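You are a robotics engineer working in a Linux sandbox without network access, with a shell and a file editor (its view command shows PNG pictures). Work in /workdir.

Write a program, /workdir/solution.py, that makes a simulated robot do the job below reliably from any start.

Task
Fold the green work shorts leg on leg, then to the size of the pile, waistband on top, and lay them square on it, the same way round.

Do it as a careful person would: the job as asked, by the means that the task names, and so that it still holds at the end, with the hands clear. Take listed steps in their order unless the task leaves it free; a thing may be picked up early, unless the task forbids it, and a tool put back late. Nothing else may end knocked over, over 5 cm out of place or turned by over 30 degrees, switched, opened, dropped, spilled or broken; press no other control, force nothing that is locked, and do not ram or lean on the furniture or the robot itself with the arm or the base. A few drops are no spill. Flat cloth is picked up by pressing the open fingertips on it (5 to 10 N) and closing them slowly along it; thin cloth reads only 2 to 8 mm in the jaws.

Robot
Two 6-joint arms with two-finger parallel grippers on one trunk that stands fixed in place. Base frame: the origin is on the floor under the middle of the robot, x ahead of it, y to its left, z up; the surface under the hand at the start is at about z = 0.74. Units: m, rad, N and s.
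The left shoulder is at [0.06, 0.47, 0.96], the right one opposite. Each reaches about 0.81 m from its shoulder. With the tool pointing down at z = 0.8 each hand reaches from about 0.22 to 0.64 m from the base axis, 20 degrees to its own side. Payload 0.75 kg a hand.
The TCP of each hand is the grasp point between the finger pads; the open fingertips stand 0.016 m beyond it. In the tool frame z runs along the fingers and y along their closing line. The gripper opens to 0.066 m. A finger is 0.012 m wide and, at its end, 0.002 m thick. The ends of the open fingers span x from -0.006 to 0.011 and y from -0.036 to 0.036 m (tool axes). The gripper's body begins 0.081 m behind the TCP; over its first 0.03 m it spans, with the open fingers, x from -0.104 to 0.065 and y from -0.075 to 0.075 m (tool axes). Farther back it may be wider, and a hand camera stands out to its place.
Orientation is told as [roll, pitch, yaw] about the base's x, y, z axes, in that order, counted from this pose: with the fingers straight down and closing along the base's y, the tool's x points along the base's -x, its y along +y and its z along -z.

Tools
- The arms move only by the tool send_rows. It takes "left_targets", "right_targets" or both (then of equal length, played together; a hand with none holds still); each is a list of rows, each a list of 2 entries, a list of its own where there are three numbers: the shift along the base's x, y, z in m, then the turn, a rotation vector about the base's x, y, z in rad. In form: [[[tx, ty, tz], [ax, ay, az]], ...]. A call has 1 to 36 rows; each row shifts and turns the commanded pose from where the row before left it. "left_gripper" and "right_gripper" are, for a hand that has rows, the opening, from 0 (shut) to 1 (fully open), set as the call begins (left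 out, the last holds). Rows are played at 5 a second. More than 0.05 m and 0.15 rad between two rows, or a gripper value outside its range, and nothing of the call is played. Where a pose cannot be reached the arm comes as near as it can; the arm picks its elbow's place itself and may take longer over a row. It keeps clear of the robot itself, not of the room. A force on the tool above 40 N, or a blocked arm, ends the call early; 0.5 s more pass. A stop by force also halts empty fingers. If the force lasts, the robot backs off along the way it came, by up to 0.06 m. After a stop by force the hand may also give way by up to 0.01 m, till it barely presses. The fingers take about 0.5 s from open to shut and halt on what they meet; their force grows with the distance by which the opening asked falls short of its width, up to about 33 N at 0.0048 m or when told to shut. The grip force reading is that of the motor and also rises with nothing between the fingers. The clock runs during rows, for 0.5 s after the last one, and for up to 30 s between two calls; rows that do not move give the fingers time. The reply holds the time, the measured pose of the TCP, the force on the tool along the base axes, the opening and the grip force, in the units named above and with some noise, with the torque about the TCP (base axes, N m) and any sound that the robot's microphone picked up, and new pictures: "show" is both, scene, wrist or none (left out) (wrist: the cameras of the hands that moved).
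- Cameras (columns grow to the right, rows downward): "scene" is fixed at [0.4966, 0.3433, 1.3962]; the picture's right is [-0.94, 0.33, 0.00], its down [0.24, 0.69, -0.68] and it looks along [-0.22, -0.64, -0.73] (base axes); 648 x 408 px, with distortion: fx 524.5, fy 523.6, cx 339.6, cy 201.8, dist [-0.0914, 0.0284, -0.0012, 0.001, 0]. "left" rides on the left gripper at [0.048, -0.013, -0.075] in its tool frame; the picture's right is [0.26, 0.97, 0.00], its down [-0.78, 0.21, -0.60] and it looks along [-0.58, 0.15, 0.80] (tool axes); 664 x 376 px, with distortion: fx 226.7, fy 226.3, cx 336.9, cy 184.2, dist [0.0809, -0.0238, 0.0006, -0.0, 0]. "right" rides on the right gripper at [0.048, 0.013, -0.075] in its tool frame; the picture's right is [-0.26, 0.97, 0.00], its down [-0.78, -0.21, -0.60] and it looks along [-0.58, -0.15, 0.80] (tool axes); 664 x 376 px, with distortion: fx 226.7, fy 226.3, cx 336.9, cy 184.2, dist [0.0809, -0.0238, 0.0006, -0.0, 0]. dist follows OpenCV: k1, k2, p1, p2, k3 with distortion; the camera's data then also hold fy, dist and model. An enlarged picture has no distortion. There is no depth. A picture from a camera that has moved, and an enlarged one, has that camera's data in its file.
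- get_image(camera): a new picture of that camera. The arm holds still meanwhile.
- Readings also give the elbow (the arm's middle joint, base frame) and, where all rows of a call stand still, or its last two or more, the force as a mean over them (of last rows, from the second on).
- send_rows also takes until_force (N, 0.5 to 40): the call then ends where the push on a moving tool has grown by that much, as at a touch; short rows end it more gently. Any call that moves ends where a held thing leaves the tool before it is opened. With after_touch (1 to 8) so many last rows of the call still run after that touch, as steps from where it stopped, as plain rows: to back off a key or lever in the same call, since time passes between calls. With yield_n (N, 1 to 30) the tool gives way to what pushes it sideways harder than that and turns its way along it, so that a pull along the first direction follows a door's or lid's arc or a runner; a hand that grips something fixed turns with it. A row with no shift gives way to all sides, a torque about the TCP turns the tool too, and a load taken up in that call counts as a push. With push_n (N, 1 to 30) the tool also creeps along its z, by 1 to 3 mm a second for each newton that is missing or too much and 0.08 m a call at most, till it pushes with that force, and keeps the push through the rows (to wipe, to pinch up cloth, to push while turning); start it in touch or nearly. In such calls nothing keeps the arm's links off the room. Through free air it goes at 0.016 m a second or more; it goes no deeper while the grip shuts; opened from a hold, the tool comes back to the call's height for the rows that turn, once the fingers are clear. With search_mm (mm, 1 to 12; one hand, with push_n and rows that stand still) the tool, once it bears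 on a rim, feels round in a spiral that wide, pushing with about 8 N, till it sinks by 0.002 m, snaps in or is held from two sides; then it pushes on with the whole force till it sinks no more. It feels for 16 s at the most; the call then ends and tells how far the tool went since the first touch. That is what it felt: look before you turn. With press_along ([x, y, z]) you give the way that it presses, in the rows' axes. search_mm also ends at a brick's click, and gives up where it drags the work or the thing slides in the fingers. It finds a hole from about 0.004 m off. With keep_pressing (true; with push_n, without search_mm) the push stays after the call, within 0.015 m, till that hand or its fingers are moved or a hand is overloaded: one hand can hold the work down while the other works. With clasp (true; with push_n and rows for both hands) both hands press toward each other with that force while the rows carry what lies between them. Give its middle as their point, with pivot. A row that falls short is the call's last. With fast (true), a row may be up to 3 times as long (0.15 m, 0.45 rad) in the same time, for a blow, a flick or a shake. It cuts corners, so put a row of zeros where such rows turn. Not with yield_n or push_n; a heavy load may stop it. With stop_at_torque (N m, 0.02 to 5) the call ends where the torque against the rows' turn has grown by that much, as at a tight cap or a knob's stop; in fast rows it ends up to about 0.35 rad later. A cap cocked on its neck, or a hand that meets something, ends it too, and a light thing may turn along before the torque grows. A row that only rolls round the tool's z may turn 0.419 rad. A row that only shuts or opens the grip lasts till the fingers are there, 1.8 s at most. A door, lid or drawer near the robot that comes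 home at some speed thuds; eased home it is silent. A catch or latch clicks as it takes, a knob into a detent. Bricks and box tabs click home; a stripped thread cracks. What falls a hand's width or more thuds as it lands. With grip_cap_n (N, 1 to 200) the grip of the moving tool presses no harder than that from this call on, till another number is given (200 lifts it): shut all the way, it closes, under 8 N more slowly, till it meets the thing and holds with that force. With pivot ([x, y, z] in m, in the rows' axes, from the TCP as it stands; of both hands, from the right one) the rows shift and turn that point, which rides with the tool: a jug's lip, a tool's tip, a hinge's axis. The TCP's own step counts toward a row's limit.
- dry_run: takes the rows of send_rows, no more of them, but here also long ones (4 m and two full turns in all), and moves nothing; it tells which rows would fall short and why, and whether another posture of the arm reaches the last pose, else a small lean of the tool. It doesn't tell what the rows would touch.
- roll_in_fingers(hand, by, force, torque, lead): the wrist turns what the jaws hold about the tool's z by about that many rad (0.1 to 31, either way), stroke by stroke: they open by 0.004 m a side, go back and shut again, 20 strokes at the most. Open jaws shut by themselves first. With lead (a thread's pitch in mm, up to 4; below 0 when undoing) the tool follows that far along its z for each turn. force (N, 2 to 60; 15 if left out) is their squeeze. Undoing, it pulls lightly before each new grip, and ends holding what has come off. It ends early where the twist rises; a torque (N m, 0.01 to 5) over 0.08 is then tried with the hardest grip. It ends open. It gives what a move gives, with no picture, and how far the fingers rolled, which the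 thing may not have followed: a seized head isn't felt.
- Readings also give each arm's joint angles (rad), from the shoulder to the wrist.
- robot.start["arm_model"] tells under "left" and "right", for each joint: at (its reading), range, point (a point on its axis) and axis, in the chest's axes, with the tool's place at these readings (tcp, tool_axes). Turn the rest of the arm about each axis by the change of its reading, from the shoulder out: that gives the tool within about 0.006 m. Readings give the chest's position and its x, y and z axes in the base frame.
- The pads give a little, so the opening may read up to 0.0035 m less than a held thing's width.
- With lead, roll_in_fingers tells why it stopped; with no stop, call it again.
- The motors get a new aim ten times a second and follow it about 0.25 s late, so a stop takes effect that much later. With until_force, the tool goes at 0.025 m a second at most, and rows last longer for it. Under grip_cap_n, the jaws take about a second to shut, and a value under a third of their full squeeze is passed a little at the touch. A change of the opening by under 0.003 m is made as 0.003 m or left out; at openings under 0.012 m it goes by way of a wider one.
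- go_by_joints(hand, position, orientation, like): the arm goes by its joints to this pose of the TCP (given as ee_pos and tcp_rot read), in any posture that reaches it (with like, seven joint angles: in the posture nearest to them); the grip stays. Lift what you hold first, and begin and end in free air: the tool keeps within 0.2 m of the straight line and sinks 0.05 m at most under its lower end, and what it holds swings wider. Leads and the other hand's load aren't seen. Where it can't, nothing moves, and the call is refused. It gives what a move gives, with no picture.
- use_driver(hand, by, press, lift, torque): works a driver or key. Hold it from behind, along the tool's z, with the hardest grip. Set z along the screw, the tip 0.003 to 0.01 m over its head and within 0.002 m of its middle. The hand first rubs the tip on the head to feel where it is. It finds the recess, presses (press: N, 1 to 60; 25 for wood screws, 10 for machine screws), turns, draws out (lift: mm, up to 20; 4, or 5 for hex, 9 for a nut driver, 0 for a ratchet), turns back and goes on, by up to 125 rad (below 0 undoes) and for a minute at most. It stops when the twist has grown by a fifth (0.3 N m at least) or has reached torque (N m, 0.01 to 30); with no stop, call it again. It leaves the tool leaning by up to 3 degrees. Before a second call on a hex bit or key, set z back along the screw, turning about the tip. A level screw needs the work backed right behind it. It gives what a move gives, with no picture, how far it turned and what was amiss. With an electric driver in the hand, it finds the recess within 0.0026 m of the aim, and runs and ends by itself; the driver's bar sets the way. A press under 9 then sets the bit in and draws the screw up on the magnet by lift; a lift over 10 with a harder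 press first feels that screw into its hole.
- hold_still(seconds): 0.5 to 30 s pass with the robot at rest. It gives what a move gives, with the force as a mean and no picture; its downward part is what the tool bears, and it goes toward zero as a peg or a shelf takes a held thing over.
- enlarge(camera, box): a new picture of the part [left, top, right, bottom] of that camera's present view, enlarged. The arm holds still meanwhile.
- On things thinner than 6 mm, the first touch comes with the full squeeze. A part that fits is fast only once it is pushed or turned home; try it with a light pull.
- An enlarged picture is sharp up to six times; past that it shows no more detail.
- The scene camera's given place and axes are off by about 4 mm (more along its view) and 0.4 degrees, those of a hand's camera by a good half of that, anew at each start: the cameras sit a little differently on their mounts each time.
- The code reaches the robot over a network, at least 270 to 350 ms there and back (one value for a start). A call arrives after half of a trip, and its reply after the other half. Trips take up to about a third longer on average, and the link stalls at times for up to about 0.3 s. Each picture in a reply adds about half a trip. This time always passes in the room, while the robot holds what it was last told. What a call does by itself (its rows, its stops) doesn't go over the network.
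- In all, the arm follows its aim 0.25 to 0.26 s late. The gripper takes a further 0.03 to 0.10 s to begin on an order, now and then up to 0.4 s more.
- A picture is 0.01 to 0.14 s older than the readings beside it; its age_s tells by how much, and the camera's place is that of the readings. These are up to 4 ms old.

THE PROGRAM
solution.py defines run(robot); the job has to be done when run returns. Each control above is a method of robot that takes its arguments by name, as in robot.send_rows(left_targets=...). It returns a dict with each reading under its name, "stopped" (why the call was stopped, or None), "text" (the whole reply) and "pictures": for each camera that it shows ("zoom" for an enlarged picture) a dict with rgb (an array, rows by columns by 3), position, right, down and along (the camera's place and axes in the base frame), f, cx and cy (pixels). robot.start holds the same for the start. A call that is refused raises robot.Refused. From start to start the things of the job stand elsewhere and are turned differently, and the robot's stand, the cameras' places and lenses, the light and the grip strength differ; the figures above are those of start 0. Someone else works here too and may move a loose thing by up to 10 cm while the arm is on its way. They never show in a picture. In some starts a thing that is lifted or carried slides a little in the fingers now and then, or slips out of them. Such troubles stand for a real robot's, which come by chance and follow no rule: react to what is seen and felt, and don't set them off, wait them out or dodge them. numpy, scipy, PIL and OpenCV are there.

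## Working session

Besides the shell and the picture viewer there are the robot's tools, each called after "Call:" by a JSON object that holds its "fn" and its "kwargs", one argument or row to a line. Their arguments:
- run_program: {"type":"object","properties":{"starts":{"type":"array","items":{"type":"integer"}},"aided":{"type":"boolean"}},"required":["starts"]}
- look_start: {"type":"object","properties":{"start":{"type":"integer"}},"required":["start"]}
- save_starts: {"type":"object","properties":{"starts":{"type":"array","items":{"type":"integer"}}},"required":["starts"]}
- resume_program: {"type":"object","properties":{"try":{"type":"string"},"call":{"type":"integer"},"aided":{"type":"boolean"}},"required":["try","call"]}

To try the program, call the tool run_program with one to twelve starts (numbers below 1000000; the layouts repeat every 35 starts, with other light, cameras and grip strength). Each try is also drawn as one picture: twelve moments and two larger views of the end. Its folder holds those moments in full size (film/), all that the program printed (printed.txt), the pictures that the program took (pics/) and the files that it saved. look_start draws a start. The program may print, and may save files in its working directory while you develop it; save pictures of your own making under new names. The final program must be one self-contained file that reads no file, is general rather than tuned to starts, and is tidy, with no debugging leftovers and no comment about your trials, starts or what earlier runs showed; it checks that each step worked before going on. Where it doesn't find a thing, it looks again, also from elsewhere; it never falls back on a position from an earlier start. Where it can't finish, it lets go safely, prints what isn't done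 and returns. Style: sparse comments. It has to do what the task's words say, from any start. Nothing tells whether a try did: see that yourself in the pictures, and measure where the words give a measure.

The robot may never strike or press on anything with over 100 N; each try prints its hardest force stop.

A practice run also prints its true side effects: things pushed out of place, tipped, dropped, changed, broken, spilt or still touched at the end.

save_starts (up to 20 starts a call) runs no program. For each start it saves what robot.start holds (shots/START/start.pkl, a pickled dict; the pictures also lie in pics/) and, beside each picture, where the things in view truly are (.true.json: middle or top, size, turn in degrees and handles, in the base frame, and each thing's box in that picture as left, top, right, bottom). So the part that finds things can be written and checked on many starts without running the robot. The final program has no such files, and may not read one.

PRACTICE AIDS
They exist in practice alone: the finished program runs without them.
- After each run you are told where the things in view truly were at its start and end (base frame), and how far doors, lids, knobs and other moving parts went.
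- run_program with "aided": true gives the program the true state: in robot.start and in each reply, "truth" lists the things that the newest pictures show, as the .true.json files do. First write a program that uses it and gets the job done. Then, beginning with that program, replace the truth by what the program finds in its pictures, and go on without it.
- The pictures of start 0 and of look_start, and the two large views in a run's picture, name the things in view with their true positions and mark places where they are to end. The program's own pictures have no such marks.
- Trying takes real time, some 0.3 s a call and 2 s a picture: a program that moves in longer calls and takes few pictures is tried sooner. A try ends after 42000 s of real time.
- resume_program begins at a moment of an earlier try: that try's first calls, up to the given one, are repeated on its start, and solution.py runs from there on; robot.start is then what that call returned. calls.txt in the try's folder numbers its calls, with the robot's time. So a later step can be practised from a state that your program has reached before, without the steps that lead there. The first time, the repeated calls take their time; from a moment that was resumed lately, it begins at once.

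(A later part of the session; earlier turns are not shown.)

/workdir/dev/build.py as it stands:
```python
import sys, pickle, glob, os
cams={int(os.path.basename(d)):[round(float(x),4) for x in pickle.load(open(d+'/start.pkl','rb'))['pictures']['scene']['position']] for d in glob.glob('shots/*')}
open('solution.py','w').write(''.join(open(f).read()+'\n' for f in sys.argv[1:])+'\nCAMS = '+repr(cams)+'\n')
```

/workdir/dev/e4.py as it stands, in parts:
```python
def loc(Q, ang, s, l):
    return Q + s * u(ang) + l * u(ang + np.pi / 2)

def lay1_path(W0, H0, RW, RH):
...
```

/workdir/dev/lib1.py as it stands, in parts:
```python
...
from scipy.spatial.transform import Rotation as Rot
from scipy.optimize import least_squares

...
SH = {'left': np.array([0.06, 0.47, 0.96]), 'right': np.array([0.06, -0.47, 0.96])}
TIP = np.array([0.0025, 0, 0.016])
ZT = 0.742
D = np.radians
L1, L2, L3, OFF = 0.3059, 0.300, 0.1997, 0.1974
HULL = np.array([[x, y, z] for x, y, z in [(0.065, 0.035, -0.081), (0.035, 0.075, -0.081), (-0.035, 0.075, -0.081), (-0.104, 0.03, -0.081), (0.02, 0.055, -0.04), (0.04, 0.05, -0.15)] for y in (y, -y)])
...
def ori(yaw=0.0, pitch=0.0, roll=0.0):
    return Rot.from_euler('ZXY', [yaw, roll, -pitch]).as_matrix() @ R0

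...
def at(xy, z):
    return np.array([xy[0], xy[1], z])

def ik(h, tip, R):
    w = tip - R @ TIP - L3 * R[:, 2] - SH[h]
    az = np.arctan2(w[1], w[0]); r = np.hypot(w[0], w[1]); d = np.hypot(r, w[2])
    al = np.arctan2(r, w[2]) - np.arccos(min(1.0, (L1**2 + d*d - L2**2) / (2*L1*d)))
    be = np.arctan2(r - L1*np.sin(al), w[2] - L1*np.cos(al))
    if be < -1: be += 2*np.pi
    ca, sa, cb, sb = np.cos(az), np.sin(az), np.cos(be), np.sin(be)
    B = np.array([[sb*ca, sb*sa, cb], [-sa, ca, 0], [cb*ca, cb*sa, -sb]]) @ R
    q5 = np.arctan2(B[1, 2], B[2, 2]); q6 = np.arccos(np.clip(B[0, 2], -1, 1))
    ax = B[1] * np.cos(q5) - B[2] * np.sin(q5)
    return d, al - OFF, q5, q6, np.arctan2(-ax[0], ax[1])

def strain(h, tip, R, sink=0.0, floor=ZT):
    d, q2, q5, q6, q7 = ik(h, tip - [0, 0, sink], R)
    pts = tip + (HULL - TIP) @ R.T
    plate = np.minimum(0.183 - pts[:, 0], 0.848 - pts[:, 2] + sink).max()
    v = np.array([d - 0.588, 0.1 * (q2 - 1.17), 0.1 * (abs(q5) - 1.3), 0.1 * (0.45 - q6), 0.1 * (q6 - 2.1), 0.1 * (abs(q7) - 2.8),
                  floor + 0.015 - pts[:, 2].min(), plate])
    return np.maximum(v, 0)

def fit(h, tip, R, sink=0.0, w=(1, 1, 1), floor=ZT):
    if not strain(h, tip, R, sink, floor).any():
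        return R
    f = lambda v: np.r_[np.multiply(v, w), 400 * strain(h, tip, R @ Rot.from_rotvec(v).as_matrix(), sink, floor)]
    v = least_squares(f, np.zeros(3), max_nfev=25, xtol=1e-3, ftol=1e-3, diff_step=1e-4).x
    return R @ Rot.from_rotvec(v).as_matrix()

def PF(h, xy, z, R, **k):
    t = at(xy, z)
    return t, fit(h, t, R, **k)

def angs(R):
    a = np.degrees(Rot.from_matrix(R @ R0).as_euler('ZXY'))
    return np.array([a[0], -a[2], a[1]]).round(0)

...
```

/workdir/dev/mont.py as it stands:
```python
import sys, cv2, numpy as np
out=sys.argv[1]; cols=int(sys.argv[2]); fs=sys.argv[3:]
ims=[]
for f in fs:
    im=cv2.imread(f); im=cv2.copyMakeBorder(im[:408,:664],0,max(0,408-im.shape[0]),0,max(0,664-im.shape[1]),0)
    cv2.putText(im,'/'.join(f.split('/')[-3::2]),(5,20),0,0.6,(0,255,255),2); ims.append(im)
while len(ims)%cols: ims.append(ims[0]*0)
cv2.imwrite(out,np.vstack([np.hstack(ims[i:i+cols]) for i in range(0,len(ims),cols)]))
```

```bash
cd /workdir && cat > /tmp/t1.py <<'E'
import sys; sys.path.insert(0,'.')
exec(open('dev/lib1.py').read()); exec(open('dev/e4.py').read())
Q=np.array([0.225,0.045]); a=D(22)
W=loc(Q,a,0.44,0); H=loc(Q,a,0.04,0)
RW = fit('left', at(W, ZT), ori(a), 0.025, w=(6, 1, 1.5)); RH = fit('right', at(H, ZT), ori(a), 0.025, w=(6, 1, 1.5))
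print(W,angs(RW),H,angs(RH))
up,dn=lay1_path(W,H,RW,RH)
for (l,r) in up+dn:
    print(l[0],angs(l[1]),np.round(ik('left',*l),2),strain('left',*l).max().round(4),'|',r[0],angs(r[1]),np.round(ik('right',*r),2),strain('right',*r).max().round(4))
E
python3 /tmp/t1.py
```

```text
[0.633  0.2098] [20. 19. -0.] [0.2621 0.06  ] [22. -0.  0.]
[0.6336 0.2097 0.7619] [21. 16. -1.] [0.59 1.12 0.23 1.15 0.94] 0.0 | [0.2684 0.0542 0.769 ] [23. -1.  0.] [ 0.57  0.98  0.01  1.27 -0.78] 0.0
[0.6371 0.2105 0.7817] [23. 16. -3.] [0.59 1.08 0.19 1.16 0.94] 0.0 | [0.2777 0.0425 0.7961] [25. -2.  0.] [ 0.57  0.93  0.02  1.32 -0.71] 0.0
[0.641  0.2117 0.8013] [25. 15. -6.] [0.59 1.05 0.16 1.17 0.96] 0.0 | [0.2902 0.0272 0.8234] [28. -3.  0.] [ 0.56  0.87  0.03  1.38 -0.63] 0.0
[0.6449 0.2132 0.8208] [28. 14. -8.] [0.59 1.02 0.13 1.18 0.99] 0.0 | [0.3058 0.009  0.8508] [31. -4.  0.] [ 0.56  0.82  0.04  1.45 -0.53] 0.0
[0.6483 0.2149 0.8401] [ 33.  13. -11.] [0.59 0.98 0.09 1.19 1.05] 0.0 | [ 0.3246 -0.0117  0.8783] [35. -6.  0.] [ 0.57  0.78  0.04  1.53 -0.42] 0.0
[0.6508 0.2165 0.8594] [ 37.  11. -14.] [0.59 0.95 0.05 1.2  1.1 ] 0.0 | [ 0.3466 -0.0342  0.906 ] [39. -7.  0.] [ 0.57  0.75  0.03  1.62 -0.28] 0.0
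[0.6521 0.2176 0.8787] [ 43.   8. -17.] [0.59 0.92 0.01 1.21 1.17] 0.0 | [ 0.3719 -0.0582  0.9335] [45. -8.  0.] [ 0.58  0.75  0.02  1.74 -0.14] 0.0
[0.6521 0.2178 0.8981] [ 49.   4. -20.] [ 0.59  0.89 -0.04  1.22  1.25] 0.0 | [ 0.4005 -0.0828  0.961 ] [50. -8. -0.] [ 0.59  0.76 -0.    1.83  0.02] 0.0
[0.6509 0.2164 0.9179] [ 57.  -0. -21.] [ 0.59  0.86 -0.09  1.23  1.35] 0.0 | [ 0.4321 -0.1074  0.988 ] [56. -4. -2.] [ 0.59  0.71 -0.04  1.81  0.2 ] 0.0
[0.649  0.2127 0.9383] [ 64.  -5. -23.] [ 0.59  0.83 -0.13  1.24  1.45] 0.0 | [ 0.4662 -0.1313  1.0146] [88. -6. -8.] [ 0.59  0.66 -0.17  1.77  0.81] 0.0
[0.6469 0.2065 0.9592] [ 72. -11. -24.] [ 0.59  0.8  -0.18  1.24  1.56] 0.0 | [ 0.5022 -0.1541  1.0405] [108. -10. -13.] [ 0.59  0.62 -0.26  1.69  1.18] 0.0
[0.6455 0.198  0.9668] [ 79. -15. -23.] [ 0.59  0.79 -0.2   1.23  1.68] 0.0 | [ 0.539  -0.1759  1.0472] [ 93.  -5. -20.] [ 0.59  0.62 -0.27  1.6   0.98] 0.0
[0.6453 0.1869 0.9687] [ 86. -19. -22.] [ 0.59  0.79 -0.21  1.21  1.79] 0.0 | [ 0.5761 -0.1964  1.0453] [ 84.  -0. -24.] [ 0.59  0.63 -0.27  1.5   0.89] 0.0
[0.6291 0.195  0.9573] [ 83. -15. -18.] [ 0.59  0.79 -0.19  1.3   1.77] 0.0 | [ 0.5534 -0.1879  1.0302] [105. -10. -17.] [ 0.59  0.65 -0.27  1.59  1.21] 0.0001
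[0.6129 0.203  0.9434] [ 80. -12. -13.] [ 0.59  0.81 -0.17  1.39  1.75] 0.0 | [ 0.5306 -0.1794  1.0118] [ 79.  -1. -12.] [ 0.59  0.67 -0.17  1.66  0.78] 0.0
[0.5967 0.2109 0.9284] [ 77. -10.  -8.] [ 0.59  0.82 -0.15  1.47  1.73] 0.0 | [ 0.5078 -0.1708  0.9918] [77. -5. -8.] [ 0.59  0.7  -0.17  1.73  0.71] 0.0
[0.5806 0.2188 0.9128] [76. -8. -6.] [ 0.57  0.76 -0.13  1.4   1.7 ] 0.0 | [ 0.485  -0.1621  0.9708] [76. -8. -6.] [ 0.58  0.7  -0.17  1.73  0.64] 0.0
[0.5645 0.2266 0.8965] [75. -8. -8.] [ 0.55  0.66 -0.12  1.25  1.67] 0.0 | [ 0.4622 -0.1534  0.9489] [75. -8. -8.] [ 0.56  0.61 -0.18  1.58  0.55] 0.0
[0.5483 0.2343 0.8798] [74. -7. -9.] [ 0.52  0.59 -0.11  1.11  1.65] 0.0 | [ 0.4394 -0.1446  0.9262] [74. -7. -9.] [ 0.54  0.56 -0.2   1.45  0.46] 0.0
[0.5322 0.2419 0.8627] [ 73.  -6. -11.] [ 0.49  0.53 -0.1   0.98  1.63] 0.0 | [ 0.4166 -0.1357  0.903 ] [ 73.  -6. -11.] [ 0.52  0.52 -0.22  1.34  0.36] 0.0
[0.5161 0.2495 0.8453] [ 72.  -5. -12.] [ 0.47  0.49 -0.08  0.86  1.62] 0.0 | [ 0.3938 -0.1267  0.8792] [ 72.  -5. -12.] [ 0.5   0.51 -0.24  1.23  0.26] 0.0
[0.5    0.2569 0.8275] [ 71.  -4. -14.] [ 0.44  0.46 -0.07  0.74  1.61] 0.0 | [ 0.3709 -0.1176  0.855 ] [ 71.  -4. -14.] [ 0.48  0.51 -0.28  1.14  0.15] 0.0
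[0.4838 0.2642 0.8095] [ 70.  -3. -15.] [ 0.42  0.43 -0.05  0.61  1.61] 0.0 | [ 0.3482 -0.1083  0.8303] [ 70.  -3. -15.] [ 0.47  0.52 -0.31  1.06  0.03] 0.0
[0.4676 0.2714 0.7912] [ 69.  -2. -17.] [ 0.39  0.42 -0.03  0.49  1.62] 0.0 | [ 0.3254 -0.099   0.8052] [ 69.  -2. -17.] [ 0.46  0.55 -0.36  0.99 -0.09] 0.0
[0.4514 0.2785 0.7727] [ 68.  -1. -15.] [0.38 0.44 0.01 0.45 1.64] 0.0 | [ 0.3027 -0.0896  0.7798] [ 68.  -1. -18.] [ 0.45  0.6  -0.41  0.93 -0.22] 0.0
[0.4351 0.2854 0.754 ] [ 67.   1. -12.] [0.37 0.46 0.07 0.45 1.69] 0.0 | [ 0.28  -0.08   0.754] [ 67.  -3. -12.] [ 0.46  0.67 -0.26  0.94 -0.17] 0.0
```

```bash
cd /workdir && python3 - <<'E'
s=open('dev/lib1.py').read()
s=s.replace("from scipy.optimize import least_squares","from scipy.optimize import least_squares, minimize")
s=s.replace("""def strain(h, tip, R, sink=0.0, floor=ZT):""","""def excess(h, tip, R, sink=0.0, floor=ZT):""")
s=s.replace("""    return np.maximum(v, 0)

def fit(h, tip, R, sink=0.0, w=(1, 1, 1), floor=ZT):
    if not strain(h, tip, R, sink, floor).any():
        return R
    f = lambda v: np.r_[np.multiply(v, w), 400 * strain(h, tip, R @ Rot.from_rotvec(v).as_matrix(), sink, floor)]
    v = least_squares(f, np.zeros(3), max_nfev=25, xtol=1e-3, ftol=1e-3, diff_step=1e-4).x
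    return R @ Rot.from_rotvec(v).as_matrix()
""","""    return v

def strain(*a, **k):
    return np.maximum(excess(*a, **k), 0)

def fit(h, tip, R, sink=0.0, w=(1, 1, 2), floor=ZT):
    if not strain(h, tip, R, sink, floor).any():
        return R
    turned = lambda v: R @ cv2.Rodrigues(v)[0]
    f = lambda v: np.sum(np.multiply(v[:3], w)**2) + 300 * v[3]
    c = lambda v: 10 * (v[3] - excess(h, tip, turned(v[:3]), sink, floor))
    v = minimize(f, [0, 0, 0, 0.05], method='SLSQP', bounds=[(-1.3, 1.3)] * 3 + [(0, 1)], constraints={'type': 'ineq', 'fun': c}, options={'maxiter': 40, 'ftol': 1e-5}).x
    return turned(v[:3])
""")
open('dev/lib1.py','w').write(s)
E
time python3 /tmp/t1.py
```

```text
[0.633  0.2098] [21.  6. -1.] [0.2621 0.06  ] [22. -0.  0.]
[0.6336 0.2097 0.7619] [22. 10. -7.] [0.59 1.11 0.06 1.14 0.85] 0.0 | [0.2684 0.0542 0.769 ] [23. -1.  0.] [ 0.57  0.98  0.01  1.27 -0.78] 0.0
[0.6371 0.2105 0.7817] [24. 10. -8.] [0.59 1.08 0.04 1.16 0.87] 0.0 | [0.2777 0.0425 0.7961] [25. -2.  0.] [ 0.57  0.93  0.02  1.32 -0.71] 0.0
[0.641  0.2117 0.8013] [ 26.   9. -10.] [0.59 1.05 0.02 1.17 0.9 ] 0.0 | [0.2902 0.0272 0.8234] [28. -3.  0.] [ 0.56  0.87  0.03  1.38 -0.63] 0.0
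[0.6449 0.2132 0.8208] [113. -17. -49.] [ 0.49  0.76  1.3   0.45 -2.8 ] 0.0 | [0.3058 0.009  0.8508] [31. -4.  0.] [ 0.56  0.82  0.04  1.45 -0.53] 0.0
[0.6483 0.2149 0.8401] [ 34.   7. -15.] [ 0.59  0.98 -0.03  1.19  1.  ] 0.0 | [ 0.3246 -0.0117  0.8783] [35. -6.  0.] [ 0.57  0.78  0.04  1.53 -0.42] 0.0
[0.6508 0.2165 0.8594] [ 39.   6. -17.] [ 0.59  0.95 -0.06  1.2   1.06] 0.0 | [ 0.3466 -0.0342  0.906 ] [39. -7.  0.] [ 0.57  0.75  0.03  1.62 -0.28] 0.0
[0.6521 0.2176 0.8787] [ 45.   3. -19.] [ 0.59  0.92 -0.09  1.21  1.14] 0.0 | [ 0.3719 -0.0582  0.9335] [45. -8.  0.] [ 0.58  0.75  0.02  1.74 -0.14] 0.0
[0.6521 0.2178 0.8981] [ 51.  -0. -21.] [ 0.59  0.89 -0.12  1.22  1.23] 0.0 | [ 0.4005 -0.0828  0.961 ] [50. -8. -0.] [ 0.59  0.76 -0.    1.83  0.02] 0.0
[0.6509 0.2164 0.9179] [ 58.  -4. -22.] [ 0.59  0.86 -0.16  1.23  1.33] 0.0 | [ 0.4321 -0.1074  0.988 ] [56. -4. -1.] [ 0.59  0.71 -0.04  1.81  0.2 ] 0.0
[0.649  0.2127 0.9383] [ 66.  -8. -23.] [ 0.59  0.83 -0.19  1.24  1.44] 0.0 | [ 0.4662 -0.1313  1.0146] [63.  1. -5.] [ 0.59  0.66 -0.08  1.76  0.38] 0.0
[0.6469 0.2065 0.9592] [ 73. -13. -23.] [ 0.59  0.8  -0.21  1.25  1.55] 0.0 | [ 0.5022 -0.1541  1.0405] [ 69.   4. -11.] [ 0.59  0.61 -0.13  1.68  0.56] 0.0
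[0.6455 0.198  0.9668] [ 80. -16. -23.] [ 0.59  0.79 -0.22  1.23  1.67] 0.0 | [ 0.539  -0.1759  1.0472] [ 75.   5. -16.] [ 0.59  0.61 -0.16  1.59  0.73] 0.0
[0.6453 0.1869 0.9687] [ 86. -19. -22.] [ 0.59  0.79 -0.21  1.21  1.79] 0.0 | [ 0.5761 -0.1964  1.0453] [ 81.   5. -21.] [ 0.59  0.62 -0.18  1.5   0.89] 0.0
[0.6291 0.195  0.9573] [ 83. -15. -18.] [ 0.59  0.79 -0.19  1.3   1.77] 0.0 | [ 0.5534 -0.1879  1.0302] [ 80.   2. -17.] [ 0.59  0.64 -0.18  1.58  0.83] 0.0
[0.6129 0.203  0.9434] [ 80. -12. -13.] [ 0.59  0.81 -0.17  1.39  1.75] 0.0 | [ 0.5306 -0.1794  1.0118] [ 79.  -1. -12.] [ 0.59  0.67 -0.17  1.66  0.78] 0.0
[0.5967 0.2109 0.9284] [ 77. -10.  -8.] [ 0.59  0.82 -0.15  1.47  1.73] 0.0 | [ 0.5078 -0.1708  0.9918] [77. -5. -8.] [ 0.59  0.7  -0.17  1.73  0.71] 0.0
[0.5806 0.2188 0.9128] [76. -8. -6.] [ 0.57  0.76 -0.13  1.4   1.7 ] 0.0 | [ 0.485  -0.1621  0.9708] [76. -8. -6.] [ 0.58  0.7  -0.17  1.73  0.64] 0.0
[0.5645 0.2266 0.8965] [75. -8. -8.] [ 0.55  0.66 -0.12  1.25  1.67] 0.0 | [ 0.4622 -0.1534  0.9489] [75. -8. -8.] [ 0.56  0.61 -0.18  1.58  0.55] 0.0
[0.5483 0.2343 0.8798] [74. -7. -9.] [ 0.52  0.59 -0.11  1.11  1.65] 0.0 | [ 0.4394 -0.1446  0.9262] [74. -7. -9.] [ 0.54  0.56 -0.2   1.45  0.46] 0.0
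[0.5322 0.2419 0.8627] [ 73.  -6. -11.] [ 0.49  0.53 -0.1   0.98  1.63] 0.0 | [ 0.4166 -0.1357  0.903 ] [ 73.  -6. -11.] [ 0.52  0.52 -0.22  1.34  0.36] 0.0
[0.5161 0.2495 0.8453] [ 72.  -5. -12.] [ 0.47  0.49 -0.08  0.86  1.62] 0.0 | [ 0.3938 -0.1267  0.8792] [ 72.  -5. -12.] [ 0.5   0.51 -0.24  1.23  0.26] 0.0
[0.5    0.2569 0.8275] [ 71.  -4. -14.] [ 0.44  0.46 -0.07  0.74  1.61] 0.0 | [ 0.3709 -0.1176  0.855 ] [ 71.  -4. -14.] [ 0.48  0.51 -0.28  1.14  0.15] 0.0
[0.4838 0.2642 0.8095] [ 70.  -3. -15.] [ 0.42  0.43 -0.05  0.61  1.61] 0.0 | [ 0.3482 -0.1083  0.8303] [ 70.  -3. -15.] [ 0.47  0.52 -0.31  1.06  0.03] 0.0
[0.4676 0.2714 0.7912] [ 69.  -2. -17.] [ 0.39  0.42 -0.03  0.49  1.62] 0.0 | [ 0.3254 -0.099   0.8052] [ 69.  -2. -17.] [ 0.46  0.55 -0.36  0.99 -0.09] 0.0
[0.4514 0.2785 0.7727] [ 68.  -1. -15.] [0.38 0.44 0.01 0.45 1.64] 0.0 | [ 0.3027 -0.0896  0.7798] [ 68.  -1. -18.] [ 0.45  0.6  -0.41  0.93 -0.22] 0.0
[0.4351 0.2854 0.754 ] [ 67.   1. -12.] [0.37 0.46 0.07 0.45 1.69] 0.0 | [ 0.28  -0.08   0.754] [ 67.  -4. -12.] [ 0.46  0.67 -0.26  0.94 -0.17] 0.0
real	0m0.641s
user	0m0.711s
sys	0m0.059s
```

```bash
cd /workdir && python3 - <<'E'
s=open('dev/lib1.py').read()
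a=s.index('def ik(h'); b=s.index('def PF(')
new='''def ik(h, tip, R):
    w = tip - R @ TIP - L3 * R[..., 2] - SH[h]
    az = np.arctan2(w[..., 1], w[..., 0]); r = np.hypot(w[..., 0], w[..., 1]); d = np.hypot(r, w[..., 2])
    al = np.arctan2(r, w[..., 2]) - np.arccos(np.minimum(1.0, (L1**2 + d*d - L2**2) / (2*L1*d)))
    be = np.arctan2(r - L1*np.sin(al), w[..., 2] - L1*np.cos(al))
    ca, sa, cb, sb = np.cos(az), np.sin(az), np.cos(be), np.sin(be)
    B = np.moveaxis(np.array([[sb*ca, sb*sa, cb], [-sa, ca, 0*ca], [cb*ca, cb*sa, -sb]]), (0, 1), (-2, -1)) @ R
    q5 = np.arctan2(B[..., 1, 2], B[..., 2, 2]); q6 = np.arccos(np.clip(B[..., 0, 2], -1, 1))
    ax = B[..., 1, :] * np.cos(q5)[..., None] - B[..., 2, :] * np.sin(q5)[..., None]
    return d, al - OFF, q5, q6, np.arctan2(-ax[..., 0], ax[..., 1])

def strain(h, tip, R, sink=0.0, floor=ZT):
    d, q2, q5, q6, q7 = ik(h, tip - [0, 0, sink], R)
    pts = tip + (HULL - TIP) @ np.swapaxes(R, -1, -2)
    plate = np.minimum(0.183 - pts[..., 0], 0.848 - pts[..., 2] + sink).max(-1)
    return np.maximum([d - 0.588, 0.1 * (q2 - 1.17), 0.1 * (abs(q5) - 1.3), 0.1 * (0.45 - q6), 0.1 * (q6 - 2.1), 0.1 * (abs(q7) - 2.8),
                       floor + 0.015 - pts[..., 2].min(-1), plate], 0)

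GRID = np.stack(np.meshgrid(*[np.linspace(-1, 1, 15)] * 2, [0.0]), -1).reshape(-1, 3)

def fit(h, tip, R, sink=0.0, w=(1, 1, 1), floor=ZT):
    if not strain(h, tip, R, sink, floor).any():
        return R
    best = np.zeros(3)
    for span in (1.0, 0.25, 0.06, 0.015):
        v = best + span * GRID
        Rs = R @ Rot.from_rotvec(v).as_matrix()
        i = np.argmin(np.sum((v * w)**2, 1) + 300 * strain(h, tip, Rs, sink, floor).sum(0))
        best = v[i]
    return Rs[i]

'''
s=s[:a]+new+s[b:]
open('dev/lib1.py','w').write(s)
E
time python3 /tmp/t1.py
```

```text
[0.633  0.2098] [22. 19. -1.] [0.2621 0.06  ] [22. -0.  0.]
[0.6336 0.2097 0.7619] [23. 17. -1.] [0.59 1.12 0.24 1.15 0.97] 0.0 | [0.2684 0.0542 0.769 ] [23. -1.  0.] [ 0.57  0.98  0.01  1.27 -0.78] 0.0
[0.6371 0.2105 0.7817] [24. 16. -3.] [0.59 1.08 0.2  1.16 0.97] 0.0 | [0.2777 0.0425 0.7961] [25. -2.  0.] [ 0.57  0.93  0.02  1.32 -0.71] 0.0
[0.641  0.2117 0.8013] [27. 15. -6.] [0.59 1.05 0.17 1.17 0.99] 0.0 | [0.2902 0.0272 0.8234] [28. -3.  0.] [ 0.56  0.87  0.03  1.38 -0.63] 0.0
[0.6449 0.2132 0.8208] [29. 14. -9.] [0.59 1.02 0.13 1.18 1.02] 0.0 | [0.3058 0.009  0.8508] [31. -4.  0.] [ 0.56  0.82  0.04  1.45 -0.53] 0.0
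[0.6483 0.2149 0.8401] [ 33.  13. -11.] [0.59 0.98 0.1  1.19 1.06] 0.0 | [ 0.3246 -0.0117  0.8783] [35. -6.  0.] [ 0.57  0.78  0.04  1.53 -0.42] 0.0
[0.6508 0.2165 0.8594] [ 38.  11. -14.] [0.59 0.95 0.05 1.19 1.11] 0.0 | [ 0.3466 -0.0342  0.906 ] [39. -7.  0.] [ 0.57  0.75  0.03  1.62 -0.28] 0.0
[0.6521 0.2176 0.8787] [ 43.   7. -17.] [ 0.59  0.92 -0.    1.21  1.18] 0.0 | [ 0.3719 -0.0582  0.9335] [45. -8.  0.] [ 0.58  0.75  0.02  1.74 -0.14] 0.0
[0.6521 0.2178 0.8981] [ 50.   5. -19.] [ 0.59  0.89 -0.03  1.22  1.27] 0.0 | [ 0.4005 -0.0828  0.961 ] [50. -8.  0.] [ 0.59  0.76 -0.    1.83  0.02] 0.0
[0.6509 0.2164 0.9179] [ 57.   1. -21.] [ 0.59  0.86 -0.07  1.23  1.36] 0.0 | [ 0.4321 -0.1074  0.988 ] [56. -4. -1.] [ 0.59  0.71 -0.04  1.81  0.2 ] 0.0
[0.649  0.2127 0.9383] [ 64.  -3. -23.] [ 0.59  0.83 -0.08  1.24  1.48] 0.0 | [ 0.4662 -0.1313  1.0146] [62.  1. -5.] [ 0.59  0.66 -0.08  1.76  0.38] 0.0
[0.6469 0.2065 0.9592] [ 72. -10. -24.] [ 0.59  0.8  -0.16  1.24  1.57] 0.0 | [ 0.5022 -0.1541  1.0405] [ 69.   4. -11.] [ 0.59  0.61 -0.12  1.68  0.56] 0.0
[0.6455 0.198  0.9668] [ 79. -15. -23.] [ 0.59  0.79 -0.19  1.23  1.68] 0.0 | [ 0.539  -0.1759  1.0472] [ 75.   5. -16.] [ 0.59  0.61 -0.16  1.59  0.73] 0.0
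[0.6453 0.1869 0.9687] [ 86. -19. -22.] [ 0.59  0.79 -0.21  1.21  1.78] 0.0 | [ 0.5761 -0.1964  1.0453] [ 81.   4. -22.] [ 0.59  0.63 -0.2   1.5   0.88] 0.0
[0.6291 0.195  0.9573] [ 83. -15. -18.] [ 0.59  0.79 -0.19  1.3   1.77] 0.0 | [ 0.5534 -0.1879  1.0302] [ 80.   3. -16.] [ 0.59  0.64 -0.16  1.58  0.84] 0.0
[0.6129 0.203  0.9434] [ 80. -12. -13.] [ 0.59  0.81 -0.15  1.39  1.75] 0.0 | [ 0.5306 -0.1794  1.0118] [ 79.  -1. -12.] [ 0.59  0.67 -0.17  1.66  0.78] 0.0
[0.5967 0.2109 0.9284] [ 77. -10.  -8.] [ 0.59  0.82 -0.15  1.47  1.73] 0.0 | [ 0.5078 -0.1708  0.9918] [77. -5. -8.] [ 0.59  0.7  -0.18  1.73  0.71] 0.0
[0.5806 0.2188 0.9128] [76. -8. -6.] [ 0.57  0.76 -0.13  1.4   1.7 ] 0.0 | [ 0.485  -0.1621  0.9708] [76. -8. -6.] [ 0.58  0.7  -0.17  1.73  0.64] 0.0
[0.5645 0.2266 0.8965] [75. -8. -8.] [ 0.55  0.66 -0.12  1.25  1.67] 0.0 | [ 0.4622 -0.1534  0.9489] [75. -8. -8.] [ 0.56  0.61 -0.18  1.58  0.55] 0.0
[0.5483 0.2343 0.8798] [74. -7. -9.] [ 0.52  0.59 -0.11  1.11  1.65] 0.0 | [ 0.4394 -0.1446  0.9262] [74. -7. -9.] [ 0.54  0.56 -0.2   1.45  0.46] 0.0
[0.5322 0.2419 0.8627] [ 73.  -6. -11.] [ 0.49  0.53 -0.1   0.98  1.63] 0.0 | [ 0.4166 -0.1357  0.903 ] [ 73.  -6. -11.] [ 0.52  0.52 -0.22  1.34  0.36] 0.0
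[0.5161 0.2495 0.8453] [ 72.  -5. -12.] [ 0.47  0.49 -0.08  0.86  1.62] 0.0 | [ 0.3938 -0.1267  0.8792] [ 72.  -5. -12.] [ 0.5   0.51 -0.24  1.23  0.26] 0.0
[0.5    0.2569 0.8275] [ 71.  -4. -14.] [ 0.44  0.46 -0.07  0.74  1.61] 0.0 | [ 0.3709 -0.1176  0.855 ] [ 71.  -4. -14.] [ 0.48  0.51 -0.28  1.14  0.15] 0.0
[0.4838 0.2642 0.8095] [ 70.  -3. -15.] [ 0.42  0.43 -0.05  0.61  1.61] 0.0 | [ 0.3482 -0.1083  0.8303] [ 70.  -3. -15.] [ 0.47  0.52 -0.31  1.06  0.03] 0.0
[0.4676 0.2714 0.7912] [ 69.  -2. -17.] [ 0.39  0.42 -0.03  0.49  1.62] 0.0 | [ 0.3254 -0.099   0.8052] [ 69.  -2. -17.] [ 0.46  0.55 -0.36  0.99 -0.09] 0.0
[0.4514 0.2785 0.7727] [ 68.  -1. -15.] [0.38 0.44 0.02 0.45 1.65] 0.0 | [ 0.3027 -0.0896  0.7798] [ 68.  -1. -18.] [ 0.45  0.6  -0.41  0.93 -0.22] 0.0
[0.4351 0.2854 0.754 ] [ 67.   1. -12.] [0.37 0.46 0.08 0.45 1.71] 0.0 | [ 0.28  -0.08   0.754] [ 67.  -4. -12.] [ 0.46  0.67 -0.26  0.95 -0.17] 0.0
real	0m0.465s
user	0m0.618s
sys	0m0.032s
```

```bash
cd /workdir && python3 dev/build.py dev/lib1.py dev/e4.py
```

```text
(no output)
```

Call:
{"fn": "run_program", "kwargs": {
  "starts": [1,316],
  "aided": true
}}

```text
start 1: the program ran to its end; ended at 25 s after 12 calls; force stops 0; side effects: ws shorts is still touched; picture: runs/008_start1/film.png
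truly, at the start (base frame, m): green work shorts middle [0.468, 0.079, 0.743], its own corners (two of the hem, then the upper outer ends) [[0.223, 0.39, 0.746], [0.238, -0.244, 0.746], [0.714, -0.114, 0.747], [0.704, 0.279, 0.751]], the middle of its top edge [0.71, 0.085, 0.742], 100% lying open; folded work shorts middle [0.356, -0.491, 0.764], turned -82.0 degrees
truly, at the end (base frame, m): green work shorts middle [0.456, 0.136, 0.745], its own corners (two of the hem, then the upper outer ends) [[0.18, 0.382, 0.742], [0.262, -0.176, 0.742], [0.717, 0.015, 0.745], [0.669, 0.323, 0.75]], the middle of its top edge [0.681, 0.182, 0.792], 91% lying open
7, 0.742] [[0.163, 0.374, 0.743], [0.302, -0.244, 0.743], [0.733, -0.022, 0.745], [0.642, 0.361, 0.75]] neck [0.688, 0.172, 0.742] top 0.758 open 1.0 
frame [0.221 0.061] 13.365528690309507
[5 above] t=9.8 wall=273 
    right [ 0.2856 -0.0007  0.7789] [14. -0. -0.] err [ 3.4  0.8 11.9] F [2.6, 4.2, 4.8] w 0.0192 0.2
[6 press] t=11.8 wall=324 
    right [0.283  0.0003 0.7389] [14.  0.  0.] err [4.4 2.6 4.8] F [2.1, 1.1, 12.0] w 0.0192 0.1
[7 slit] t=13.4 wall=410 
    right [0.2723 0.048  0.7388] [14.  0. -0.] err [ 2.  -5.8  9.9] F [-8.1, -21.7, 8.1] w 0.0192 0.0
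[8 up] t=14.7 wall=488 
    right [0.2669 0.0406 0.7661] [14. -2. -3.] err [ -5.4  -7.4 -22.7] F [-1.6, -4.4, -6.8] w 0.0192 0.0
    T [0.451, 0.127, 0.743] [[0.163, 0.374, 0.743], [0.259, -0.198, 0.742], [0.723, -0.025, 0.745], [0.643, 0.361, 0.75]] neck [0.688, 0.171, 0.742] top 0.759 open 0.98 
W [0.6488 0.1629] [11. 34. -2.] [0. 0. 0. 0. 0. 0. 0. 0.] H [0.2502 0.0961] [10.  0.  4.] [0. 0. 0. 0. 0. 0. 0. 0.]
[9 above] t=17.4 wall=509 
    left [0.6427 0.1717 0.7692] [12. 32. -1.] err [-6.1  8.8  2.2] F [-14.8, 10.8, 3.8] w 0.066 0.1
    right [0.2482 0.0992 0.7739] [10.  1.  3.] err [-1.9  3.1  6.9] F [2.6, 6.5, 3.4] w 0.066 0.0
[10 press] t=19.6 wall=563 
    left [0.6551 0.1605 0.7451] [11. 34. -1.] err [0.2 6.4 1.3] F [-16.4, 11.9, 11.6] w 0.066 0.0
    right [0.2481 0.0987 0.7399] [10.  1.  3.] err [-4.   5.7  0.8] F [-0.6, -0.2, 13.3] w 0.066 0.0
    T [0.453, 0.126, 0.743] [[0.163, 0.374, 0.743], [0.259, -0.198, 0.742], [0.723, -0.029, 0.745], [0.651, 0.358, 0.75]] neck [0.693, 0.167, 0.742] top 0.759 open 0.99 
[11 shut] t=22.7 wall=697 
    left [0.6563 0.1589 0.7453] [11. 34. -2.] err [ 1.2 -1.6 10.2] F [4.8, -2.0, 8.0] w 0.0049 19.7
    right [0.2505 0.0979 0.7384] [10.  1.  3.] err [ 2.5 -0.8  8.5] F [-3.7, -11.2, 12.0] w 0.0 18.2
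    T [0.457, 0.133, 0.744] [[0.181, 0.382, 0.743], [0.253, -0.171, 0.743], [0.718, -0.004, 0.745], [0.672, 0.324, 0.75]] neck [0.687, 0.166, 0.774] top 0.774 open 0.93 
off {'left': array([ 0.0074, -0.004 ,  0.0033]), 'right': array([ 0.0004,  0.0018, -0.0036])}
[12 lift] t=24.7 wall=777 
    left [0.6472 0.1708 0.7687] [16. 25. -3.] err [-12.8   0.7 -32.3] F [2.0, -2.5, -6.7] w 0.0049 19.9
    right [0.2734 0.0551 0.7974] [16. -4.  1.] err [ -1.5  -4.4 -26.2] F [9.3, 24.3, -4.6] w 0.0 18.9
    T [0.456, 0.136, 0.745] [[0.18, 0.382, 0.742], [0.262, -0.176, 0.742], [0.717, 0.015, 0.745], [0.669, 0.323, 0.75]] neck [0.681, 0.182, 0.792] top 0.795 open 0.91

start 316: the program ran to its end; ended at 27 s after 14 calls; force stops 0; side effects: ws shorts is still touched; picture: runs/008_start316/film.png
truly, at the start (base frame, m): green work shorts middle [0.468, 0.079, 0.743], its own corners (two of the hem, then the upper outer ends) [[0.223, 0.39, 0.746], [0.238, -0.244, 0.746], [0.714, -0.114, 0.747], [0.704, 0.279, 0.751]], the middle of its top edge [0.71, 0.085, 0.742], 100% lying open; folded work shorts middle [0.356, -0.491, 0.764], turned -82.0 degrees; folded work shorts middle [0.338, -0.49, 0.748], turned -84.0 degrees
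truly, at the end (base frame, m): green work shorts middle [0.453, 0.138, 0.745], its own corners (two of the hem, then the upper outer ends) [[0.175, 0.381, 0.743], [0.264, -0.177, 0.742], [0.717, 0.021, 0.745], [0.664, 0.328, 0.75]], the middle of its top edge [0.677, 0.187, 0.792], 91% lying open
[7 slit] t=13.0 wall=383 
    right [0.2698 0.0472 0.7387] [14.  0. -0.] err [ 2.7 -5.2  9.8] F [-6.4, -19.7, 8.6] w 0.0193 0.0
[8 up] t=14.3 wall=461 
    right [0.2637 0.0404 0.7668] [14. -2. -3.] err [ -6.1  -6.8 -21.9] F [-0.9, -1.8, -6.1] w 0.0193 0.1
    T [0.448, 0.128, 0.743] [[0.16, 0.373, 0.744], [0.261, -0.2, 0.742], [0.721, -0.019, 0.745], [0.636, 0.366, 0.75]] neck [0.684, 0.177, 0.742] top 0.758 open 0.98 
W [0.6449 0.1684] [12. 31. -1.] [0. 0. 0. 0. 0. 0. 0. 0.] H [0.2496 0.0951] [10. -0.  4.] [0. 0. 0. 0. 0. 0. 0. 0.]
[9 above] t=16.9 wall=501 
    left [0.6359 0.178  0.7658] [13. 29. -0.] err [-9.1  9.6 -1.2] F [-15.2, 9.7, 3.4] w 0.0661 0.0
    right [0.2478 0.0986 0.7764] [11.  0.  3.] err [-1.7  3.5  9.4] F [2.3, 6.1, 3.4] w 0.0661 0.0
[10 press] t=19.2 wall=563 
    left [0.6514 0.1656 0.7447] [12. 30. -1.] err [-2.6  6.8 -2.4] F [-11.5, 7.4, 10.2] w 0.0661 0.0
    right [0.2477 0.0979 0.7399] [11.  0.  4.] err [-3.6  6.2  3.3] F [-2.7, -4.6, 14.3] w 0.0661 0.0
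    T [0.451, 0.127, 0.742] [[0.16, 0.373, 0.744], [0.261, -0.2, 0.742], [0.722, -0.023, 0.745], [0.646, 0.362, 0.75]] neck [0.69, 0.172, 0.742] top 0.758 open 0.99 
[11 shut] t=21.6 wall=663 
    left [0.6518 0.1642 0.7447] [12. 31. -1.] err [ 0.4 -1.4  9.9] F [-4.7, 3.3, 9.9] w 0.038 1.8
    right [0.2494 0.0992 0.7396] [11.  1.  4.] err [1.7 1.3 9.7] F [-1.5, -3.8, 11.1] w 0.0401 0.1
[12 shut] t=23.1 wall=735 
    left [0.6518 0.1638 0.7447] [12. 31. -1.] err [ 0.4 -1.7  9.9] F [-3.7, 3.5, 9.4] w 0.0164 1.7
    right [0.2502 0.0987 0.7388] [11.  1.  4.] err [2.5 0.8 8.9] F [6.5, 18.4, 13.3] w 0.018 1.4
[13 shut] t=24.7 wall=798 
    left [0.6523 0.1629 0.7448] [12. 31. -1.] err [ 0.9 -2.7 10. ] F [4.6, -3.9, 10.2] w 0.0049 29.9
    right [0.2503 0.0984 0.7385] [11.  1.  4.] err [2.6 0.5 8.6] F [-3.7, -11.4, 10.4] w 0.0 25.4
    T [0.454, 0.135, 0.744] [[0.176, 0.381, 0.744], [0.253, -0.17, 0.743], [0.716, 0.002, 0.745], [0.668, 0.328, 0.75]] neck [0.683, 0.17, 0.774] top 0.775 open 0.92 
off {'left': array([ 0.0073, -0.0055,  0.0028]), 'right': array([ 0.0007,  0.0032, -0.0035])}
[14 lift] t=26.6 wall=871 
    left [0.6436 0.1757 0.7671] [16. 23. -3.] err [-12.4   0.8 -34. ] F [-1.1, -0.6, -5.8] w 0.0049 30.1
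    right [0.2719 0.0532 0.7972] [17. -4.  1.] err [ -3.   -5.4 -26.3] F [9.5, 24.5, -3.4] w 0.0 25.3
    T [0.453, 0.138, 0.745] [[0.175, 0.381, 0.743], [0.264, -0.177, 0.742], [0.717, 0.021, 0.745], [0.664, 0.328, 0.75]] neck [0.677, 0.187, 0.791] top 0.795 open 0.91
```

View /workdir/runs/008_start316/film.png

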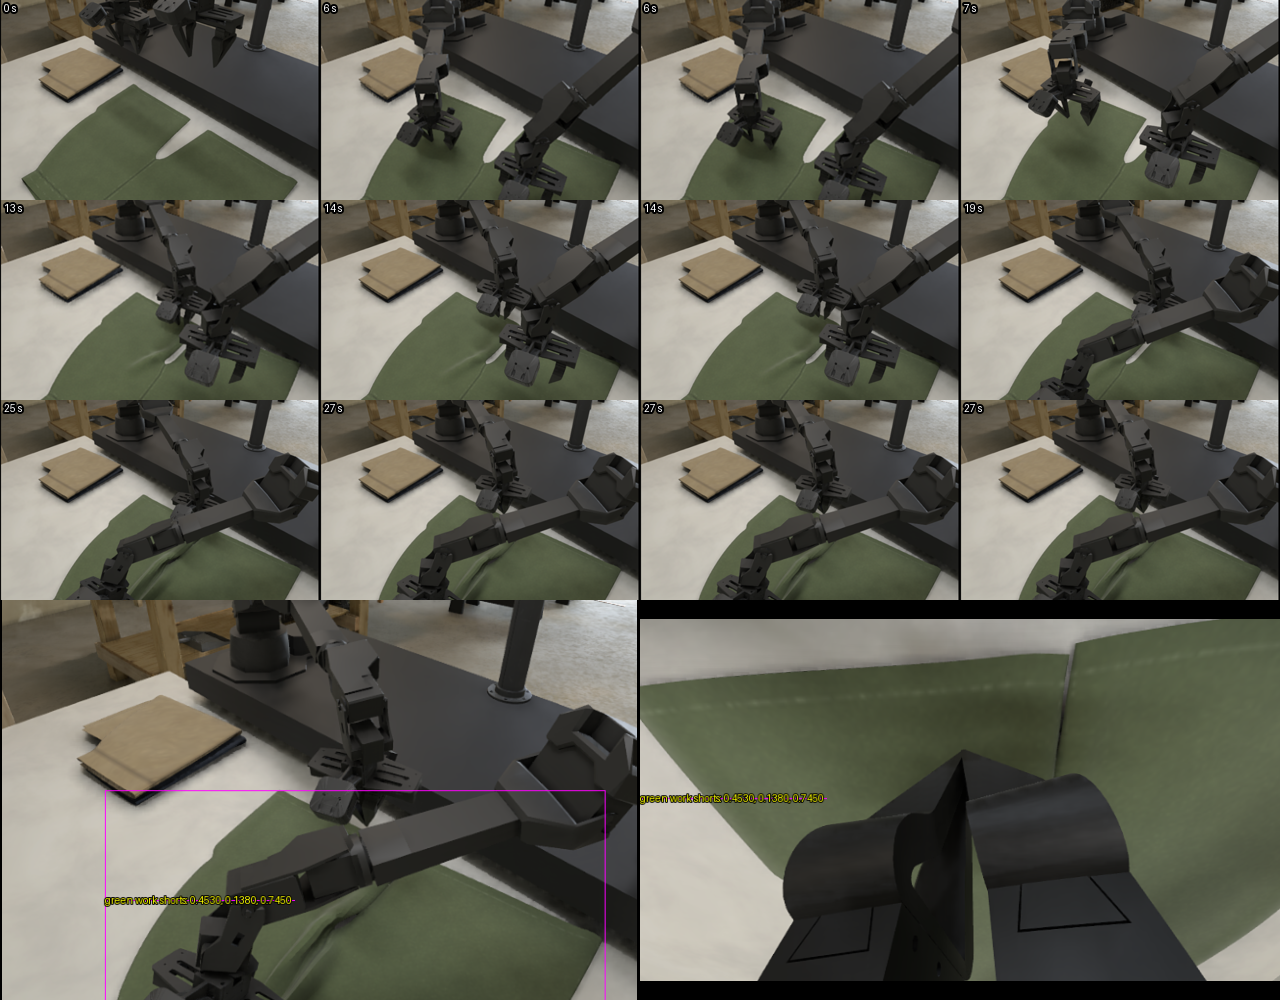

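```bash
cd /workdir; head -30 runs/008_start316/printed.txt; ls runs/008_start316/pics/*.png
```

```text
    T [0.468, 0.079, 0.743] [[0.223, 0.39, 0.746], [0.238, -0.244, 0.746], [0.714, -0.114, 0.747], [0.704, 0.279, 0.751]] neck [0.71, 0.085, 0.742] top 0.759 open 1.0 
[1 above] t=2.1 wall=8 
    left [0.4645 0.209  0.7744] [ 1.  1. -0.] err [-2.2  0.2  7.4] F [2.5, -2.1, 3.1] w 0.0661 0.1
    right [ 0.4284 -0.0534  0.7725] [1. 0. 0.] err [-5.  -1.4  5.5] F [-8.9, -9.5, 3.1] w 0.0661 0.1
[2 press] t=3.9 wall=67 
    left [0.4666 0.2082 0.7424] [ 1.  1. -1.] err [-2.4 -0.5  3.8] F [-3.7, 0.9, 10.6] w 0.0659 0.1
    right [ 0.4343 -0.0514  0.74  ] [1. 0. 0.] err [-4.1 -0.6 -0.5] F [-12.0, -12.1, 9.9] w 0.0661 0.1
[3 slide] t=5.5 wall=178 
    left [0.4196 0.245  0.7422] [18.  1. -1.] err [ 20.7 -10.4   9.8] F [10.8, -7.5, 5.6] w 0.0659 0.1
    right [ 0.4559 -0.0208  0.7403] [15.  0.  1.] err [ -3.2 -20.2  10.3] F [-18.1, -20.4, 7.5] w 0.0661 0.1
     ['right hand out of reach, approached as far as the arm can: row 4 (row 4: joint 2 at its end (1 is at the shoulder); short by 0.009 m and 0.052 rad)']
[4 up] t=7.1 wall=246 
    left [0.4076 0.2531 0.8242] [18. -1.  1.] err [-12.    8.   -7.9] F [-0.5, -0.3, -7.1] w 0.0661 0.0
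    right [ 0.4549 -0.0199  0.8316] [15.  0.  1.] err [-1.1  0.9  1.3] F [-0.1, 0.0, 1.2] w 0.0661 0.1
    T [0.455, 0.119, 0.742] [[0.16, 0.373, 0.744], [0.305, -0.246, 0.743], [0.732, -0.015, 0.745], [0.635, 0.366, 0.75]] neck [0.683, 0.178, 0.742] top 0.758 open 1.0 
frame [0.2178 0.0596] 14.283663556500326
[5 above] t=9.6 wall=253 
    right [0.2821 0.0018 0.7782] [14.  0.  0.] err [ 2.1  3.8 11.2] F [2.7, 2.8, 4.7] w 0.0193 0.1
[6 press] t=11.6 wall=304 
    right [ 0.2806 -0.0009  0.7389] [14.  1.  0.] err [2.8 4.9 4.1] F [0.0, -0.5, 11.9] w 0.0193 0.0
[7 slit] t=13.0 wall=383 
    right [0.2698 0.0472 0.7387] [14.  0. -0.] err [ 2.7 -5.2  9.8] F [-6.4, -19.7, 8.6] w 0.0193 0.0
[8 up] t=14.3 wall=461 
    right [0.2637 0.0404 0.7668] [14. -2. -3.] err [ -6.1  -6.8 -21.9] F [-0.9, -1.8, -6.1] w 0.0193 0.1
    T [0.448, 0.128, 0.743] [[0.16, 0.373, 0.744], [0.261, -0.2, 0.742], [0.721, -0.019, 0.745], [0.636, 0.366, 0.75]] neck [0.684, 0.177, 0.742] top 0.758 open 0.98 
W [0.6449 0.1684] [12. 31. -1.] [0. 0. 0. 0. 0. 0. 0. 0.] H [0.2496 0.0951] [10. -0.  4.] [0. 0. 0. 0. 0. 0. 0. 0.]
[9 above] t=16.9 wall=501 
    left [0.6359 0.178  0.7658] [13. 29. -0.] err [-9.1  9.6 -1.2] F [-15.2, 9.7, 3.4] w 0.0661 0.0
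    right [0.2478 0.0986 0.7764] [11.  0.  3.] err [-1.7  3.5  9.4] F [2.3, 6.1, 3.4] w 0.0661 0.0
[10 press] t=19.2 wall=563 
runs/008_start316/pics/000_left.png
runs/008_start316/pics/000_right.png
runs/008_start316/pics/000_scene.png
runs/008_start316/pics/005_left.png
runs/008_start316/pics/005_right.png
runs/008_start316/pics/005_scene.png
runs/008_start316/pics/010_right.png
runs/008_start316/pics/010_scene.png
runs/008_start316/pics/011_left.png
runs/008_start316/pics/011_right.png
runs/008_start316/pics/012_left.png
runs/008_start316/pics/012_right.png
runs/008_start316/pics/012_scene.png
runs/008_start316/pics/015_left.png
runs/008_start316/pics/015_right.png
runs/008_start316/pics/015_scene.png
runs/008_start316/pics/016_left.png
runs/008_start316/pics/016_right.png
runs/008_start316/pics/016_scene.png
```

```bash
cd /workdir && python3 dev/mont.py dev/o.png 2 runs/008_start316/pics/01{1,2,5,6}_right.png runs/008_start316/pics/01{1,2,5,6}_left.png
```

```text
(no output)
```

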